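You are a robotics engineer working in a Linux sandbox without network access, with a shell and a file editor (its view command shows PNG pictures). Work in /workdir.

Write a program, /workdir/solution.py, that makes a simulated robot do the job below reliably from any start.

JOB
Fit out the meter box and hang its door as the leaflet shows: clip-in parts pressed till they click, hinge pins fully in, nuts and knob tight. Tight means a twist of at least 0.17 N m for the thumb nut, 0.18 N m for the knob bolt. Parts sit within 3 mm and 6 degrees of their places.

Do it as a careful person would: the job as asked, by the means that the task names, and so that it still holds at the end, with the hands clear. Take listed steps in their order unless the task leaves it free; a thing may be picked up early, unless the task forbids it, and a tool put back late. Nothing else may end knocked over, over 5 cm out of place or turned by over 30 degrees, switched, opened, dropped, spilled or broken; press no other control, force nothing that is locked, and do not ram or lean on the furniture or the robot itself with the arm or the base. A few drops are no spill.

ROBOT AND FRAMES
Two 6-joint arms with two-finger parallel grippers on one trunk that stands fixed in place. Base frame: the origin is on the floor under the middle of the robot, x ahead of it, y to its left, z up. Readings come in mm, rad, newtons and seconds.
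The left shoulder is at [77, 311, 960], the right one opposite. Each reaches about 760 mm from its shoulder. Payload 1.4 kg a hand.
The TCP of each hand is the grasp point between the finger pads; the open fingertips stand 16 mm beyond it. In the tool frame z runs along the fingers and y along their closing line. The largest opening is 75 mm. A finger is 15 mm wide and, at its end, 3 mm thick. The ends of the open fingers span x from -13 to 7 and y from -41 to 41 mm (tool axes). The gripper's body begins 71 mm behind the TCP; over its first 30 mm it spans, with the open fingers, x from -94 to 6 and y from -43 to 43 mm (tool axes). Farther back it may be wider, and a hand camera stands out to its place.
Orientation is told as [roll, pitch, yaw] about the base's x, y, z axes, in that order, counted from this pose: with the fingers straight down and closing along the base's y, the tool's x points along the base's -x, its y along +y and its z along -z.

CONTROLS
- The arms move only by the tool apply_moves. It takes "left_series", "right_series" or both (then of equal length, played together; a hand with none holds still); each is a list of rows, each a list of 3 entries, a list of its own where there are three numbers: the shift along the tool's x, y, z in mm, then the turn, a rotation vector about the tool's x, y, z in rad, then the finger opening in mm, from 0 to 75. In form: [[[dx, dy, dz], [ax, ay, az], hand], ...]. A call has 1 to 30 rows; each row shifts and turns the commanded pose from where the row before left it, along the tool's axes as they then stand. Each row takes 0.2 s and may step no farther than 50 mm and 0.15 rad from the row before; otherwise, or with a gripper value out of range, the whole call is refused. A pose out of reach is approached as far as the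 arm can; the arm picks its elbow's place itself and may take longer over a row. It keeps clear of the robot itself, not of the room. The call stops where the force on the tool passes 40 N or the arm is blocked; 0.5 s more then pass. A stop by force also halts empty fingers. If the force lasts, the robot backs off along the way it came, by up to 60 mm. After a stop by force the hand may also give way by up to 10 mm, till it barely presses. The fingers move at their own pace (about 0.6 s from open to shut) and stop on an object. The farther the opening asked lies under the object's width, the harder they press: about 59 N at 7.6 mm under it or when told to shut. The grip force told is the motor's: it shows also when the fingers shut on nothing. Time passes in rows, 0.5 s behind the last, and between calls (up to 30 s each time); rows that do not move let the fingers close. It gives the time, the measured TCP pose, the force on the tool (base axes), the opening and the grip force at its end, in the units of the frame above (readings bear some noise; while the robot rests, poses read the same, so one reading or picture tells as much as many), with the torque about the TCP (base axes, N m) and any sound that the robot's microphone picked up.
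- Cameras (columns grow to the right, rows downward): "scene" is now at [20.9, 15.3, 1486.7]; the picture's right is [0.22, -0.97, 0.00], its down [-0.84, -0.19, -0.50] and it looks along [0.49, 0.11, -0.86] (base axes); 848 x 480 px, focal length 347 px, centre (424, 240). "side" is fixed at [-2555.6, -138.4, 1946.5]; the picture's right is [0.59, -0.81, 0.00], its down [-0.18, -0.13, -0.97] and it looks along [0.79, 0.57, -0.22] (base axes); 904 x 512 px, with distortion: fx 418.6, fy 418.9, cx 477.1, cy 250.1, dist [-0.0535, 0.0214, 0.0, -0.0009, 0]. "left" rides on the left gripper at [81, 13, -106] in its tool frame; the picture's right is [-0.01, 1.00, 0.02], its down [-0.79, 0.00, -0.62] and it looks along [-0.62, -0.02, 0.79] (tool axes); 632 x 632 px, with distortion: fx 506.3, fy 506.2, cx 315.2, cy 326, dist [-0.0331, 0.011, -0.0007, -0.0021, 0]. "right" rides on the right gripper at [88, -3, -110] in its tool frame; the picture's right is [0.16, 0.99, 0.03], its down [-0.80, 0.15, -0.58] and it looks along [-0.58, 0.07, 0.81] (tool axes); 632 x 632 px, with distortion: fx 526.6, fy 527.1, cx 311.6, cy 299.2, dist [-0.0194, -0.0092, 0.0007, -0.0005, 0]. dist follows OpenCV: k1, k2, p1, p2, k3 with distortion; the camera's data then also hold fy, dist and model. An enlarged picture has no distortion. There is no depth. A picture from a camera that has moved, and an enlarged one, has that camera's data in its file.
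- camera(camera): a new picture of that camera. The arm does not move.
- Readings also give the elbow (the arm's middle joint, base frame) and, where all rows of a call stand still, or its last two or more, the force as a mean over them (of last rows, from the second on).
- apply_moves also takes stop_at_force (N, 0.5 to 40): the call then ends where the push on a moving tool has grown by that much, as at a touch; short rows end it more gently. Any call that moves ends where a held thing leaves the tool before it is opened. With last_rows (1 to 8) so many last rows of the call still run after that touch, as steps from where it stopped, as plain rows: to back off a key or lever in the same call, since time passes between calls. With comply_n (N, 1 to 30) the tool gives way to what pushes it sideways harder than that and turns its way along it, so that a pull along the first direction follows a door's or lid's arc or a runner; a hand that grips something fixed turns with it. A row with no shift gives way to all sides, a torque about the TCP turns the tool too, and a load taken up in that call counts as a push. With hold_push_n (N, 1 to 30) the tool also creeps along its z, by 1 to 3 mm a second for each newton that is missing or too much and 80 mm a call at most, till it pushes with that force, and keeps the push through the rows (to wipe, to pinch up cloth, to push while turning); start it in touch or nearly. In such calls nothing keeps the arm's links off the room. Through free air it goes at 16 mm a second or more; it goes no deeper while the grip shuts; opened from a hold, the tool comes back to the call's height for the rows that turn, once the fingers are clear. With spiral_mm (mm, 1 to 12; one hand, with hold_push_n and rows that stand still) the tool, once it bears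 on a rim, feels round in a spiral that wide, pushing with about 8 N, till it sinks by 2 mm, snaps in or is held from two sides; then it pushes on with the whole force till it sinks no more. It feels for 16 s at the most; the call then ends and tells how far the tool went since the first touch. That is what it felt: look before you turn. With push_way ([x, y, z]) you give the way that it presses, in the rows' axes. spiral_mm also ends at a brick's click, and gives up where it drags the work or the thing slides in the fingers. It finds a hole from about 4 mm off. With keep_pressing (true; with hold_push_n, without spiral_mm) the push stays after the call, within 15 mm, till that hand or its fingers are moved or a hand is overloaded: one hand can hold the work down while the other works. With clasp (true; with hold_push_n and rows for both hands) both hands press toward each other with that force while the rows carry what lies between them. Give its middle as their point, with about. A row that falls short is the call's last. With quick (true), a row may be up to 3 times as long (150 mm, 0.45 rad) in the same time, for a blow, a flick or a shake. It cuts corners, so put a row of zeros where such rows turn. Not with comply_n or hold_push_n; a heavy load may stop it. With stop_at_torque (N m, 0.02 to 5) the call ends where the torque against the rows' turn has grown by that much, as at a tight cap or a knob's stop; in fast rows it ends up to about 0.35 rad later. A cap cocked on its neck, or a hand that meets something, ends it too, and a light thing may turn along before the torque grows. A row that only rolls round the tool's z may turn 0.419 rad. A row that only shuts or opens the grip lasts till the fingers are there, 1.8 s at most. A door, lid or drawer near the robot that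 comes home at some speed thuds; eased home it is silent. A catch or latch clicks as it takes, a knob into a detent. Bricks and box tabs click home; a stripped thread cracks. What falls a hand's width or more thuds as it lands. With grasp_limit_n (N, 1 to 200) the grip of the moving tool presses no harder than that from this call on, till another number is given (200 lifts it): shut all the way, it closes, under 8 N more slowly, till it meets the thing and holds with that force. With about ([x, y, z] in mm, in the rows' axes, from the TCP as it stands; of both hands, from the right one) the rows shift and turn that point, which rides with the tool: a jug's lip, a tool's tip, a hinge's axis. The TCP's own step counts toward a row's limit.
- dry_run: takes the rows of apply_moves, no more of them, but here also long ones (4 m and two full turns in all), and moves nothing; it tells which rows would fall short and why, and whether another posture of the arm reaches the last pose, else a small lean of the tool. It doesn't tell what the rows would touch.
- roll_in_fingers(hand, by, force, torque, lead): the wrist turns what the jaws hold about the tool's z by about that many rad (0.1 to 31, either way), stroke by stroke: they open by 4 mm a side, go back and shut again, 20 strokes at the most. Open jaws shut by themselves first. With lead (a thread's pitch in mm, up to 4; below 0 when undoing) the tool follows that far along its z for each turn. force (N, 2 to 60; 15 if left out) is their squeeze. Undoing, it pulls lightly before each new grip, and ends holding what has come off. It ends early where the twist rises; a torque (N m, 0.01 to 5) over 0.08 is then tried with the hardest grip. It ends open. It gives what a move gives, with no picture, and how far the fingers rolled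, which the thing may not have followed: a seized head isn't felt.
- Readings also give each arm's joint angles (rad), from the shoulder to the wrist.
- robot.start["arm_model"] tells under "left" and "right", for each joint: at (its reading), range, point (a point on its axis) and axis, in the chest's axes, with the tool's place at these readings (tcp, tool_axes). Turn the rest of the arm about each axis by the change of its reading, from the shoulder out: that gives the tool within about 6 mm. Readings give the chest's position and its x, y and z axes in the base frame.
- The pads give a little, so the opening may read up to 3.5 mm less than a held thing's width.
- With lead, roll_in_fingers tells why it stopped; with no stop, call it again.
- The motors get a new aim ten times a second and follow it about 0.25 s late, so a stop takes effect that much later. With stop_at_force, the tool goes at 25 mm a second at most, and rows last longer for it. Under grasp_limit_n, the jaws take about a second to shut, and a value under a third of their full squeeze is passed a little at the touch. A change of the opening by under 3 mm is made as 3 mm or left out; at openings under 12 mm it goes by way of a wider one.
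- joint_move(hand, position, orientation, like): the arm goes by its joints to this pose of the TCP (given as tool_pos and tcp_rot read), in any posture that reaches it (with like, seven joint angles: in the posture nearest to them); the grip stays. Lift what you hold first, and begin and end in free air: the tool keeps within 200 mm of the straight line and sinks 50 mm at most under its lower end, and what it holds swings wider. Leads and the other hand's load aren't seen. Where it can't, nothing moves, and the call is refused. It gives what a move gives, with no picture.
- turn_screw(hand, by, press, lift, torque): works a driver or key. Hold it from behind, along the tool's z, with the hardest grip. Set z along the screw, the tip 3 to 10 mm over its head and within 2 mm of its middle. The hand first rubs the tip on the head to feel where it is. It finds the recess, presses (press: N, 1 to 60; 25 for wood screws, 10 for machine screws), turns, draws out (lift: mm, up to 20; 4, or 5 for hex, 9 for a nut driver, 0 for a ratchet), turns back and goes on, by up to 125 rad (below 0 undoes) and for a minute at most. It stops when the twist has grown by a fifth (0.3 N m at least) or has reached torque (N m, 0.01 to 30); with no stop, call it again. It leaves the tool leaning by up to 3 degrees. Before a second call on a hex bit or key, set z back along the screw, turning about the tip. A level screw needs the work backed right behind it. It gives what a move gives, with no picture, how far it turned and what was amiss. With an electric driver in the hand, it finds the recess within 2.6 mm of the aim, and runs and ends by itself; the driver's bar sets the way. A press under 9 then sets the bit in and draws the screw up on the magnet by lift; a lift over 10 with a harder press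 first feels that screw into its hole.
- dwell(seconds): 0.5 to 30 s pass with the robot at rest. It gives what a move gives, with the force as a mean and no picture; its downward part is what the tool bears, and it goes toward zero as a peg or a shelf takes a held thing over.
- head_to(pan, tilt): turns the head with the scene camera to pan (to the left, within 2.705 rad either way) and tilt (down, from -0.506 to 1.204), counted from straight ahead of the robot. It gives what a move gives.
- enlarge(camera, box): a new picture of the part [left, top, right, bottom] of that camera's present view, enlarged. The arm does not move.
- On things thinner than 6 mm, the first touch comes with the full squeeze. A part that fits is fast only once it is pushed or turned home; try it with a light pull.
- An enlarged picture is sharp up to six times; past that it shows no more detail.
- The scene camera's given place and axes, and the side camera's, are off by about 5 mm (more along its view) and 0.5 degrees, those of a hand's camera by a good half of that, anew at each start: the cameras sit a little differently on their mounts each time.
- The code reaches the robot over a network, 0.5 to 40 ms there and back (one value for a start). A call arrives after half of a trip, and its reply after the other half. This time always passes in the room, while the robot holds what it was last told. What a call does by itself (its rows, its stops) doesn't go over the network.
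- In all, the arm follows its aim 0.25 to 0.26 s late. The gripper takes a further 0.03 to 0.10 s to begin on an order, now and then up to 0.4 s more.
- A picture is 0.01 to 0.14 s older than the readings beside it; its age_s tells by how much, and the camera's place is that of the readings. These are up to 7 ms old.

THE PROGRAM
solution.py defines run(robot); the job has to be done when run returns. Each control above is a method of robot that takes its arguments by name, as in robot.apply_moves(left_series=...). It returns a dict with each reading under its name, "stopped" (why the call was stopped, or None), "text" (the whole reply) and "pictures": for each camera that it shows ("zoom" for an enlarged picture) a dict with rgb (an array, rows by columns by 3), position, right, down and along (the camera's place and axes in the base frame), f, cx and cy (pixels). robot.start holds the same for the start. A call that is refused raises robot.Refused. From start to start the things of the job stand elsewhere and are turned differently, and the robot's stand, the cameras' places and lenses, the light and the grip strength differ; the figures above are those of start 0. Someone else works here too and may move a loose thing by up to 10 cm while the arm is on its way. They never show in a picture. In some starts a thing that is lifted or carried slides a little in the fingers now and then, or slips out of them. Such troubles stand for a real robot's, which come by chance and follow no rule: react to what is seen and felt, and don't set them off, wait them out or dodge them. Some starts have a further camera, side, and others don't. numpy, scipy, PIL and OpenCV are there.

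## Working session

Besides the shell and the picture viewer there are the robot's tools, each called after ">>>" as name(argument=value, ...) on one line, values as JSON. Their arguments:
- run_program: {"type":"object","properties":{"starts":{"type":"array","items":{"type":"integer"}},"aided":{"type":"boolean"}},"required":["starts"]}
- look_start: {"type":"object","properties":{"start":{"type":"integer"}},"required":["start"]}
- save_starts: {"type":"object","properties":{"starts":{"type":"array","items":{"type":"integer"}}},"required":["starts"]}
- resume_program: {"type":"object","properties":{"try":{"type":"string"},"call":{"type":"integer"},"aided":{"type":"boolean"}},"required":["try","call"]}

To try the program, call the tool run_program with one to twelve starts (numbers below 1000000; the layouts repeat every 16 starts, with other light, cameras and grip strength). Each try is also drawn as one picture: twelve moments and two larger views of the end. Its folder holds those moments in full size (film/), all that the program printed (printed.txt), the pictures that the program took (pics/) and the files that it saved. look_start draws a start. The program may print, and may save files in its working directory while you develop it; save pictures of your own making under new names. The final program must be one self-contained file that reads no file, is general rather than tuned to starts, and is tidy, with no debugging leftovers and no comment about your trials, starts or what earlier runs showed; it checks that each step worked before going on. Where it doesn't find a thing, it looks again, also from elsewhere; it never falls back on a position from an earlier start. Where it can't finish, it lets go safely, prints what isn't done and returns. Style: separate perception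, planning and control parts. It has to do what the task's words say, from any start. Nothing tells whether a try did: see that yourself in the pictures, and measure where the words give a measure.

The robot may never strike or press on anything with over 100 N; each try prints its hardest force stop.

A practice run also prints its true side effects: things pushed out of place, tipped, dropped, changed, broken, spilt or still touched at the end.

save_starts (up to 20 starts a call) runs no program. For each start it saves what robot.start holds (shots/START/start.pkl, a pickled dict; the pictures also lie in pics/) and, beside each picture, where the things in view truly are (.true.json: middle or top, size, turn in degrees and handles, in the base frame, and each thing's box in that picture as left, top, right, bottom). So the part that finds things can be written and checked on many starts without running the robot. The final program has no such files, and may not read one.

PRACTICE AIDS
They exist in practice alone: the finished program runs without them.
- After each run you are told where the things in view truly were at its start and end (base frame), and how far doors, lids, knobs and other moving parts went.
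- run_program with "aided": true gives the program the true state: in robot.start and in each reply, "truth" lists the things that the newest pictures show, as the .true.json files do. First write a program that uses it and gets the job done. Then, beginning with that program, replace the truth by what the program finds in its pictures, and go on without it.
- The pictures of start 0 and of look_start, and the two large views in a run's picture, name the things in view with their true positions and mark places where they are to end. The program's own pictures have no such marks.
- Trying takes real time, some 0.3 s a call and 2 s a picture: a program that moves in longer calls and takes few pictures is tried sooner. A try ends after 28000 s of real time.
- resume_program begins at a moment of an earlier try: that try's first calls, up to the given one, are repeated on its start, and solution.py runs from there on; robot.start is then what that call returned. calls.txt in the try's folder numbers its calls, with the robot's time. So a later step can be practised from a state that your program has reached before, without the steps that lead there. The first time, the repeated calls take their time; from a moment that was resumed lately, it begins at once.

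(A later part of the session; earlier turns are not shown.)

View /tmp/s.jpg

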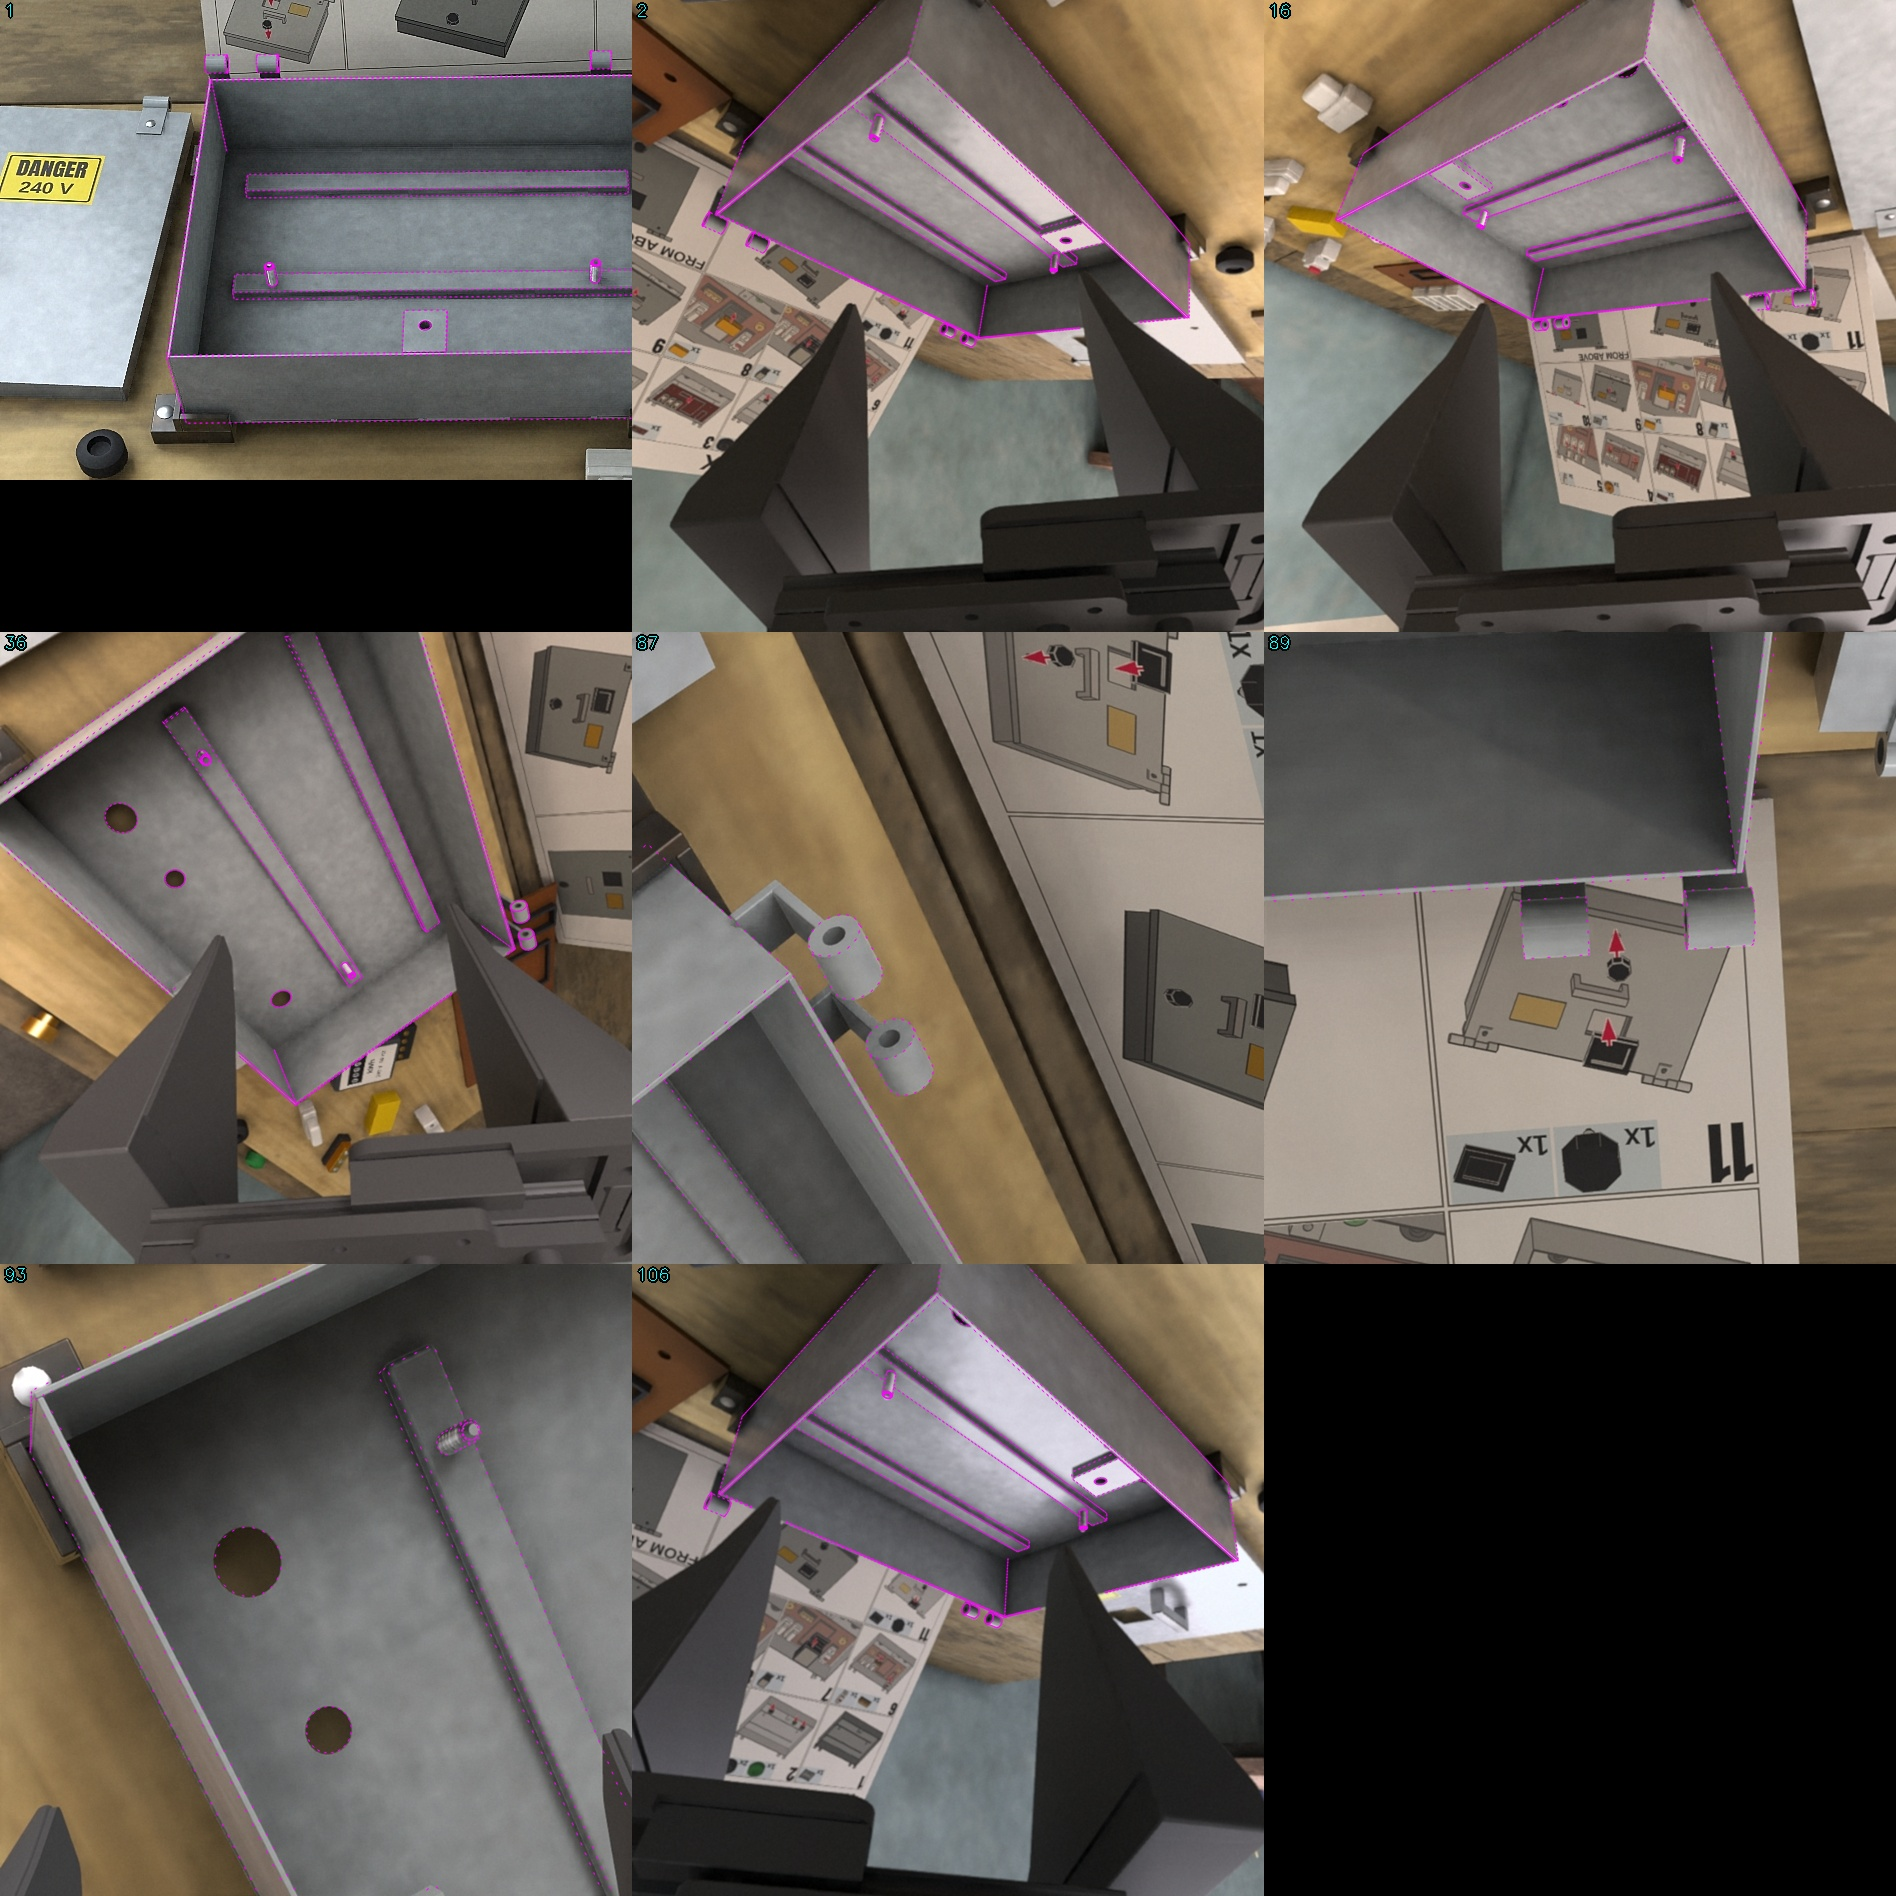

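```bash
cd /workdir && ls -la . src exp tools data runs && wc -l src/* exp/* tools/*
```

```text
.:
total 56
drwxr-xr-x 10 agent agent  4096 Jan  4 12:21 .
drwxr-xr-x 22 root  root   4096 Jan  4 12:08 ..
drwxr-xr-x  2 agent agent  4096 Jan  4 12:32 data
drwxr-xr-x  2 agent agent  4096 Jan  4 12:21 exp
drwxr-xr-x  2 agent agent  4096 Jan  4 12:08 pics
drwxr-xr-x 22 agent agent  4096 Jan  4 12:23 runs
drwxr-xr-x 18 agent agent  4096 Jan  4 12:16 shots
-rw-r--r--  1 agent agent 11255 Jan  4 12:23 solution.py
drwxr-xr-x  2 agent agent  4096 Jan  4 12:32 src
drwxr-xr-x  3 agent agent  4096 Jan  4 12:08 start0
drwxr-xr-x  2 agent agent  4096 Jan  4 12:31 tools

data:
total 690264
drwxr-xr-x  2 agent agent      4096 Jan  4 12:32 .
drwxr-xr-x 10 agent agent      4096 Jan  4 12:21 ..
-rw-r--r--  1 agent agent     15398 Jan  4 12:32 boxfit5.pkl
-rw-r--r--  1 agent agent    558101 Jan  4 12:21 scene0.jpg
-rw-r--r--  1 agent agent   8573830 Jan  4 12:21 scene0.pkl
-rw-r--r--  1 agent agent    590021 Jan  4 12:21 scene1.jpg
-rw-r--r--  1 agent agent   8573830 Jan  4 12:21 scene1.pkl
-rw-r--r--  1 agent agent    502457 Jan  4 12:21 scene10.jpg
-rw-r--r--  1 agent agent   8573830 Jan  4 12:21 scene10.pkl
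-rw-r--r--  1 agent agent    603960 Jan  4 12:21 scene11.jpg
-rw-r--r--  1 agent agent   8573830 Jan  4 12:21 scene11.pkl
-rw-r--r--  1 agent agent    626815 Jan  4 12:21 scene12.jpg
-rw-r--r--  1 agent agent   8573830 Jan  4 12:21 scene12.pkl
-rw-r--r--  1 agent agent    623020 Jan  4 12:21 scene13.jpg
-rw-r--r--  1 agent agent   8573830 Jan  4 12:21 scene13.pkl
-rw-r--r--  1 agent agent    589404 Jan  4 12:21 scene14.jpg
-rw-r--r--  1 agent agent   8573830 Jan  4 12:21 scene14.pkl
-rw-r--r--  1 agent agent    533026 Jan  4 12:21 scene15.jpg
-rw-r--r--  1 agent agent   8573830 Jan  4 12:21 scene15.pkl
-rw-r--r--  1 agent agent    575246 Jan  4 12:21 scene2.jpg
-rw-r--r--  1 agent agent   8573826 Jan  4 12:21 scene2.pkl
-rw-r--r--  1 agent agent    592769 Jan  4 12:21 scene3.jpg
-rw-r--r--  1 agent agent   8573830 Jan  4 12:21 scene3.pkl
-rw-r--r--  1 agent agent    665829 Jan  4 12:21 scene4.jpg
-rw-r--r--  1 agent agent   8573830 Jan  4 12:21 scene4.pkl
-rw-r--r--  1 agent agent    692617 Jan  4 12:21 scene5.jpg
-rw-r--r--  1 agent agent   8573828 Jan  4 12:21 scene5.pkl
-rw-r--r--  1 agent agent    565165 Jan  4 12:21 scene6.jpg
-rw-r--r--  1 agent agent   8573836 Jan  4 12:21 scene6.pkl
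-rw-r--r--  1 agent agent    603566 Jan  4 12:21 scene7.jpg
-rw-r--r--  1 agent agent   8573830 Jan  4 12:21 scene7.pkl
-rw-r--r--  1 agent agent    656658 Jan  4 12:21 scene8.jpg
-rw-r--r--  1 agent agent   8573830 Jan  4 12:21 scene8.pkl
-rw-r--r--  1 agent agent    508776 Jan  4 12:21 scene9.jpg
-rw-r--r--  1 agent agent   8573830 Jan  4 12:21 scene9.pkl
-rw-r--r--  1 agent agent 282426013 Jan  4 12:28 views0.pkl
-rw-r--r--  1 agent agent 277610699 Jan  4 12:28 views5.pkl

exp:
total 20
drwxr-xr-x  2 agent agent 4096 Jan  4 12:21 .
drwxr-xr-x 10 agent agent 4096 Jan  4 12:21 ..
-rw-r--r--  1 agent agent 2133 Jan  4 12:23 dev.py
-rw-r--r--  1 agent agent  624 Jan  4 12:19 e1.py
-rw-r--r--  1 agent agent 2905 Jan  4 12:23 e2.py

runs:
total 88
drwxr-xr-x 22 agent agent 4096 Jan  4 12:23 .
drwxr-xr-x 10 agent agent 4096 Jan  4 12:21 ..
drwxr-xr-x  4 agent agent 4096 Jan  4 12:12 001_start0
drwxr-xr-x  4 agent agent 4096 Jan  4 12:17 003_start0
drwxr-xr-x  4 agent agent 4096 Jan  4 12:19 004_start3
drwxr-xr-x  4 agent agent 4096 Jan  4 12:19 004_start5
drwxr-xr-x  4 agent agent 4096 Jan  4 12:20 005_start0
drwxr-xr-x  4 agent agent 4096 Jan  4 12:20 005_start1
drwxr-xr-x  4 agent agent 4096 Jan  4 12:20 005_start10
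drwxr-xr-x  4 agent agent 4096 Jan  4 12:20 005_start11
drwxr-xr-x  4 agent agent 4096 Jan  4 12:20 005_start12
drwxr-xr-x  4 agent agent 4096 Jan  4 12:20 005_start13
drwxr-xr-x  4 agent agent 4096 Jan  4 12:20 005_start2
drwxr-xr-x  4 agent agent 4096 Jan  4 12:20 005_start4
drwxr-xr-x  4 agent agent 4096 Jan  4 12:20 005_start6
drwxr-xr-x  4 agent agent 4096 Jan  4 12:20 005_start7
drwxr-xr-x  4 agent agent 4096 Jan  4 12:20 005_start8
drwxr-xr-x  4 agent agent 4096 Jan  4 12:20 005_start9
drwxr-xr-x  4 agent agent 4096 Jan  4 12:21 006_start14
drwxr-xr-x  4 agent agent 4096 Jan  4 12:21 006_start15
drwxr-xr-x  4 agent agent 4096 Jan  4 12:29 008_start0
drwxr-xr-x  4 agent agent 4096 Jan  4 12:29 008_start5

src:
total 40
drwxr-xr-x  2 agent agent  4096 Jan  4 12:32 .
drwxr-xr-x 10 agent agent  4096 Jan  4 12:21 ..
-rw-r--r--  1 agent agent  6217 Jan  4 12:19 a_geometry.py
-rw-r--r--  1 agent agent 10385 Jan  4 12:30 b_solids.py
-rw-r--r--  1 agent agent 10326 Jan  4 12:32 d_fitting.py

tools:
total 20
drwxr-xr-x  2 agent agent 4096 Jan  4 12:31 .
drwxr-xr-x 10 agent agent 4096 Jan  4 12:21 ..
-rw-r--r--  1 agent agent 2301 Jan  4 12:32 c_box.py
-rw-r--r--  1 agent agent 4091 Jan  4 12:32 calib.py
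-rw-r--r--  1 agent agent  938 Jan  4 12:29 sheet.py
  171 src/a_geometry.py
  214 src/b_solids.py
  195 src/d_fitting.py
   38 exp/dev.py
   17 exp/e1.py
   46 exp/e2.py
   36 tools/c_box.py
   66 tools/calib.py
   13 tools/sheet.py
  796 total
```

```bash
cd /workdir && cat src/a_geometry.py src/b_solids.py
```

```text
import itertools
import math

import cv2
import numpy as np
from scipy import ndimage

# ======================================================================================
# Geometry.  Lengths are in mm, angles in rad; a pose is a 4 x 4 matrix.
# ======================================================================================

X, Y, Z = np.eye(3)
DEG = math.pi / 180


def norm(v):
    return float(np.linalg.norm(v))


def unit(v):
    v = np.asarray(v, float)
    return v / np.maximum(np.linalg.norm(v, axis=-1, keepdims=True), 1e-12)


def wrap(angle, period=2 * math.pi):
    return (angle + period / 2) % period - period / 2


def rot(vector):
    """Rotation matrix of a rotation vector."""
    return cv2.Rodrigues(np.asarray(vector, float))[0]


def rotvec(matrix):
    """Rotation vector of a rotation matrix."""
    m = np.asarray(matrix, float)[:3, :3]
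    v = np.array([m[2, 1] - m[1, 2], m[0, 2] - m[2, 0], m[1, 0] - m[0, 1]]) / 2
    sine, cosine = norm(v), (np.trace(m) - 1) / 2
    if cosine < -0.999:
        axis = unit((m + m.T - 2 * cosine * np.eye(3))[np.argmax(np.diag(m))])
        return axis * math.copysign(math.atan2(sine, cosine), axis @ v)
    return v if sine < 1e-9 else v * math.atan2(sine, cosine) / sine


def pose(position=(0, 0, 0), rotation=None):
    t = np.eye(4)
    t[:3, 3] = position
    if rotation is not None:
        t[:3, :3] = rotation
    return t


def inverse(t):
    return pose(-t[:3, :3].T @ t[:3, 3], t[:3, :3].T)


def apply(t, points):
    return np.asarray(points, float) @ t[:3, :3].T + t[:3, 3]


def shifted(t, offset):
    """The pose moved by an offset given in the outer frame."""
    return pose(t[:3, 3] + offset, t[:3, :3])


def turned(t, vector, about):
    """The pose turned by a rotation vector about a point, both in the outer frame."""
    r = rot(vector)
    return pose(about + r @ (t[:3, 3] - about), r @ t[:3, :3])


def blend(a, b, share):
    turn = rotvec(a[:3, :3].T @ b[:3, :3])
    return pose(a[:3, 3] + share * (b[:3, 3] - a[:3, 3]), a[:3, :3] @ rot(share * turn))


def gap(a, b):
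    """Distance and angle between two poses."""
    return norm(a[:3, 3] - b[:3, 3]), norm(rotvec(a[:3, :3].T @ b[:3, :3]))


def yaw_of(t):
    return math.atan2(t[1, 0], t[0, 0])


def swing(a, b):
    """The smallest rotation that takes direction a to direction b."""
    a, b = unit(a), unit(b)
    axis = np.cross(a, b)
    if norm(axis) < 1e-9 and a @ b < 0:
        return rot(math.pi * unit(np.cross(a, X if abs(a[0]) < 0.9 else Y)))
    return rot(unit(axis) * math.atan2(norm(axis), a @ b))


def frame(y_axis, z_axis):
    """Rotation with the given z axis and a y axis as near as can be to the given one."""
    z = unit(z_axis)
    x = unit(np.cross(y_axis, z))
    return np.column_stack([x, np.cross(z, x), z])


# ======================================================================================
# Arm kinematics.  Joints are counted alike for both arms, as the right one reads them.
# ======================================================================================

HANDS = ("left", "right")
TOOL_DOWN = np.diag([-1.0, 1.0, -1.0])
ARM_BASE = {"left": np.array([60.0, 300.0, 960.0]), "right": np.array([60.0, -300.0, 960.0])}
JOINT_SIGN = {"left": np.array([-1, 1, 1, 1, -1, -1]), "right": np.ones(6)}
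SHOULDER_OUT, UPPER_ARM, FOREARM, FOREARM_BEND, WRIST_LINK = 20.0, 264.0, 252.24, 0.2402, 74.0
TCP_FROM_WRIST = np.array([44.0, 0.0, 166.3])
JOINT_LOW = np.array([-2.58, -1.535, 0.035, -1.535, -1.535, -2.059])
JOINT_HIGH = np.array([2.58, 2.059, 3.054, 1.535, 1.535, 2.059])


def joint_frames(hand, q):
    """Shoulder, elbow, wrist pitch and wrist centre, the six joint axes and the tool's pose."""
    plane = rot(q[0] * Z)
    out, side = plane[:, 0], plane[:, 1]
    pitch = q[1] + q[2] + q[3]
    points = [ARM_BASE[hand] + SHOULDER_OUT * out]
    for length, angle in ((UPPER_ARM, q[1]), (FOREARM, q[1] + q[2] - FOREARM_BEND), (WRIST_LINK, pitch)):
        points.append(points[-1] + length * (math.sin(angle) * out + math.cos(angle) * Z))
    wrist = plane @ rot(pitch * Y)
    r = wrist @ rot(q[4] * X) @ rot(q[5] * Z)
    axes = np.array([Z, side, side, side, wrist[:, 0], r[:, 2]])
    return np.array(points), axes, pose(points[-1] + r @ TCP_FROM_WRIST, r)


def forward(hand, q):
    return joint_frames(hand, q)[2]


def jacobian(hand, q):
    """Shift of the TCP and turn of the tool, in base axes, for each joint's turn."""
    points, axes, tool = joint_frames(hand, q)
    pivots = np.vstack([ARM_BASE[hand], points, points[-1]])
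    return np.vstack([np.cross(axes, tool[:3, 3] - pivots).T, axes.T])


def solve_joints(hand, tools):
    """Joints for a stack of tool poses, and how far (rad) each keeps from the arm's limits."""
    tools = np.asarray(tools)
    r = tools[..., :3, :3]
    wrist = tools[..., :3, 3] - r @ TCP_FROM_WRIST - ARM_BASE[hand]
    q1 = np.arctan2(wrist[..., 1], wrist[..., 0])
    c, s = np.cos(q1)[..., None], np.sin(q1)[..., None]
    out, side = c * r[..., 0, :] + s * r[..., 1, :], c * r[..., 1, :] - s * r[..., 0, :]
    pitch = wrap(np.arctan2(out[..., 2], r[..., 2, 2]) - 2.0) + 2.0
    q5 = -np.arcsin(np.clip(side[..., 2], -1, 1))
    q6 = np.arctan2(side[..., 0], side[..., 1])
    far = np.hypot(wrist[..., 0], wrist[..., 1]) - SHOULDER_OUT - WRIST_LINK * np.sin(pitch)
    high = wrist[..., 2] - WRIST_LINK * np.cos(pitch)
    cosine = (far ** 2 + high ** 2 - UPPER_ARM ** 2 - FOREARM ** 2) / (2 * UPPER_ARM * FOREARM)
    bend = np.arccos(np.clip(cosine, -1, 1))
    q2 = np.arctan2(far, high) - np.arctan2(FOREARM * np.sin(bend), UPPER_ARM + FOREARM * np.cos(bend))
    q3 = bend + FOREARM_BEND
    q = np.stack([q1, q2, q3, pitch - q2 - q3, q5, q6], -1)
    stretch = np.where(cosine < 1, bend, -np.sqrt(2 * np.abs(cosine - 1)))
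    return q, np.minimum(np.minimum(q - JOINT_LOW, JOINT_HIGH - q).min(-1), 0.4 * stretch)


def pose_from_reading(position, angles):
    roll, pitch, yaw = angles
    return pose(position, rot(yaw * Z) @ rot(pitch * Y) @ rot(roll * X) @ TOOL_DOWN)


def angles_of(tool):
    r = tool[:3, :3] @ TOOL_DOWN
    return [math.atan2(r[2, 1], r[2, 2]), -math.asin(np.clip(r[2, 0], -1, 1)), math.atan2(r[1, 0], r[0, 0])]


# ======================================================================================
# Solid models: things are unions of convex pieces, with flat marks drawn on them.
# ======================================================================================

class Piece:
    """A convex solid between two polygons of equal corner count, counter-clockwise from above."""

    def __init__(self, foot, top, colour, smooth=False, bevel=0.0, weight=1.0):
        self.corners = np.vstack([foot, top]).astype(float)
        self.colour, self.smooth, self.bevel, self.weight = colour, smooth, bevel, weight
        n = self.sides = len(foot)
        self.faces = [[i, (i + 1) % n, n + (i + 1) % n, n + i] for i in range(n)]
        self.faces += [list(range(n - 1, -1, -1)), list(range(n, 2 * n))]
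        areas = [np.cross(self.corners[f], np.roll(self.corners[f], -1, 0)).sum(0) for f in self.faces]
        centres = np.array([self.corners[f].mean(0) for f in self.faces])
        normals = unit(areas)
        normals *= np.sign(np.sum(normals * (centres - self.corners.mean(0)), 1))[:, None]
        self.planes = np.column_stack([normals, -np.sum(normals * centres, 1)])

    def edges(self):
        """Each edge as its two corners, its two faces and whether it shows only in outline."""
        n = self.sides
        for i in range(n):
            j = (i + 1) % n
            yield i, j, i, n, False
            yield n + i, n + j, i, n + 1, False
            yield j, n + j, i, j, self.smooth

    def moved(self, t):
        corners = apply(t, self.corners)
        return Piece(corners[:self.sides], corners[self.sides:], self.colour, self.smooth, self.bevel, self.weight)


class Mark:
    """A label or a hole's mouth: a flat polygon, seen from the side on which it runs counter-clockwise."""

    def __init__(self, corners, colour, weight=1.0):
        self.corners, self.colour, self.weight = np.asarray(corners, float), colour, weight
        self.normal = unit(np.cross(self.corners, np.roll(self.corners, -1, 0)).sum(0))

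    def moved(self, t):
        return Mark(apply(t, self.corners), self.colour, self.weight)


def span(extent):
    return (-extent / 2, extent / 2) if np.isscalar(extent) else tuple(sorted(extent))


def rectangle(x, y, z):
    (x0, x1), (y0, y1) = span(x), span(y)
    return np.array([[x0, y0, z], [x1, y0, z], [x1, y1, z], [x0, y1, z]], float)


def circle(radius, z, at=(0, 0), sides=20):
    angle = (np.arange(sides) + 0.5) * 2 * math.pi / sides
    return np.column_stack([at[0] + radius * np.cos(angle), at[1] + radius * np.sin(angle), np.full(sides, z)])


def block(x, y, z, colour, **looks):
    """A cuboid; x and y are either a range or a width about zero."""
    return Piece(rectangle(x, y, z[0]), rectangle(x, y, z[1]), colour, **looks)


def drum(radius, z, colour, at=(0, 0), sides=20, smooth=True, **looks):
    """An upright cylinder or prism; with two radii, a cone's stump."""
    lower, upper = (radius, radius) if np.isscalar(radius) else radius
    return Piece(circle(lower, z[0], at, sides), circle(upper, z[1], at, sides), colour, smooth, **looks)


def fence(at, size, wall, z, colour, **looks):
    """Four walls round an opening of the given size."""
    (x0, x1), (y0, y1) = np.add(span(size[0]), at[0]), np.add(span(size[1]), at[1])
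    return [block((x0 - wall, x1 + wall), (y0 - wall, y0), z, colour, **looks),
            block((x0 - wall, x1 + wall), (y1, y1 + wall), z, colour, **looks),
            block((x0 - wall, x0), (y0, y1), z, colour, **looks),
            block((x1, x1 + wall), (y0, y1), z, colour, **looks)]


class Shape:
    """Pieces and marks, with points sampled along those of their edges that can be seen."""

    def __init__(self, items, spacing=2.0):
        self.pieces = [item for item in items if isinstance(item, Piece)]
        self.marks = [item for item in items if isinstance(item, Mark)]
        self.planes = np.vstack([p.planes for p in self.pieces])
        self.first_plane = np.cumsum([0] + [len(p.planes) for p in self.pieces])[:-1]
        self.corners = np.vstack([item.corners for item in self.pieces + self.marks])
        self.low, self.high = self.corners.min(0), self.corners.max(0)
        self.middle = (self.low + self.high) / 2
        self.radius = float(np.linalg.norm(self.corners - self.middle, axis=1).max())
        if spacing:
            self._sample_edges(spacing)

    def distances(self, points):
        """Signed distance (a lower bound) from each point to each piece."""
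        heights = points @ self.planes[:, :3].T + self.planes[:, 3]
        return np.maximum.reduceat(heights, self.first_plane, axis=-1)

    def blocks(self, points, eye):
        """Which of the points the shape hides from the eye."""
        hidden = np.zeros(len(points), bool)
        rays = unit(eye - points)
        for piece in self.pieces:
            middle = piece.corners.mean(0)
            reach = np.linalg.norm(piece.corners - middle, axis=1).max()
            offset = middle - points
            ahead = np.sum(offset * rays, 1)
            near = np.flatnonzero(~hidden & (np.sum(offset ** 2, 1) - np.maximum(ahead, 0) ** 2 < reach ** 2))
            if len(near):
                start = points[near] @ piece.planes[:, :3].T + piece.planes[:, 3] + 0.02
                climb = piece.planes[:, :3] @ eye + piece.planes[:, 3] - start
                cross = -start / np.where(np.abs(climb) < 1e-9, 1e-9, climb)
                enter = np.where(climb < 0, cross, 0).max(1)
                hidden[near] = np.maximum(enter, 0) < np.minimum(np.where(climb >= 0, cross, 1).min(1), 1)
        return hidden

    def _sample_edges(self, spacing):
        rows, first = [], 0
        for item in self.pieces + self.marks:
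            n = len(item.corners)
            if isinstance(item, Mark):
                edges = [(i, (i + 1) % n, item.normal, item.normal, False, 0.0) for i in range(n)]
            else:
                edges = [(a, b, item.planes[f, :3], item.planes[g, :3], smooth, item.bevel)
                         for a, b, f, g, smooth in item.edges()]
            for a, b, normal_a, normal_b, smooth, bevel in edges:
                length = norm(item.corners[a] - item.corners[b])
                count = max(1, round(length / spacing))
                weight = item.weight * min(1.0, 2 * length / spacing)
                rows += [(first + a, first + b, (k + 0.5) / count, *normal_a, *normal_b, smooth, bevel, weight)
                         for k in range(count) if weight and bevel < length * min(k + 0.5, count - k - 0.5) / count]
            first += n
        rows = np.array(rows, float)
        ends, share = rows[:, :2].astype(int), rows[:, 2:3]
        points = self.corners[ends[:, 0]] * (1 - share) + self.corners[ends[:, 1]] * share
        keep, creases = self._real_edges(points, rows[:, 3:6], rows[:, 6:9])
        self.ends, self.share, self.points = ends[keep], share[keep], points[keep]
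        self.tangents = unit(self.corners[self.ends[:, 1]] - self.corners[self.ends[:, 0]])
        self.normal_a, self.normal_b = rows[keep, 3:6], rows[keep, 6:9]
        self.smooth, self.bevel, self.weight = rows[keep, 9] > 0, rows[keep, 10], rows[keep, 11]
        self.crease = creases[keep]

    def _real_edges(self, points, normal_a, normal_b):
        """Drops edges that are buried, or that only join flush faces of one colour; flags inside corners."""
        cosine = np.sum(normal_a * normal_b, 1, keepdims=True)
        along_a, along_b = unit(cosine * normal_a - normal_b), unit(cosine * normal_b - normal_a)
        colours = np.array([p.colour for p in self.pieces] + [""])

        def colour_at(offset):
            distances = self.distances(points + offset)
            return colours[np.where(distances.min(1) < 0, distances.argmin(1), -1)]

        own = colour_at(-0.03 * (normal_a + normal_b))
        on_a, on_b = colour_at(0.1 * along_a + 0.01 * normal_a), colour_at(0.1 * along_b + 0.01 * normal_b)
        covered = (on_a != "")[:, None]
        beyond, outward = np.where(covered, -along_b, -along_a), np.where(covered, normal_b, normal_a)
        under, over = colour_at(0.1 * beyond - 0.01 * outward), colour_at(0.1 * beyond + 0.01 * outward)
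        joint = (on_a != "") != (on_b != "")
        mark = cosine[:, 0] > 0.9999
        keep = mark | ~((on_a != "") & (on_b != "") | joint & (under == own) & (over == ""))
        return keep, joint & (over != "") & ~mark


class Body:
    """A shape at a pose and scale."""

    def __init__(self, shape, place, scale=1.0):
        self.shape, self.pose, self.scale = shape, place, scale

    def at(self, place):
        return Body(self.shape, place, self.scale)

    def world(self, points):
        return apply(self.pose, np.asarray(points, float) * self.scale)

    def local(self, points):
        return (np.asarray(points, float) - self.pose[:3, 3]) @ self.pose[:3, :3] / self.scale

    @property
    def middle(self):
        return self.world(self.shape.middle)

    @property
    def radius(self):
        return self.shape.radius * self.scale

    @property
    def corners(self):
        return self.world(self.shape.corners)

    def distance(self, points):
        return self.shape.distances(self.local(points)).min(-1) * self.scale

    def hides(self, points, eye):
        return self.shape.blocks(self.local(points), self.local(eye))

    def visible_edges(self, eye):
        """Indices, positions and weights of the edge samples that show from the eye."""
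        s = self.shape
        eye = self.local(eye)
        rays = unit(eye - s.points)
        face_a, face_b = np.sum(rays * s.normal_a, 1), np.sum(rays * s.normal_b, 1)
        outline = ((face_a > 0) != (face_b > 0)) & ~s.crease
        index = np.flatnonzero(np.where(s.smooth, outline, np.maximum(face_a, face_b) > 0.03))
        index = index[~s.blocks(s.points[index], eye)]
        both = s.normal_a[index] + s.normal_b[index]
        across = unit(np.cross(rays[index], s.tangents[index]))
        across *= np.sign(np.sum(across * both, 1))[:, None]
        bulge = np.where(outline[index, None], across, unit(both)) - both
        points = s.points[index] + (s.bevel * ~s.crease)[index, None] * bulge
        soft = (s.bevel[index] > 0) & ~outline[index]
        return index, self.world(points), s.weight[index] * np.where(soft | s.crease[index], 0.4, 1.0)
```

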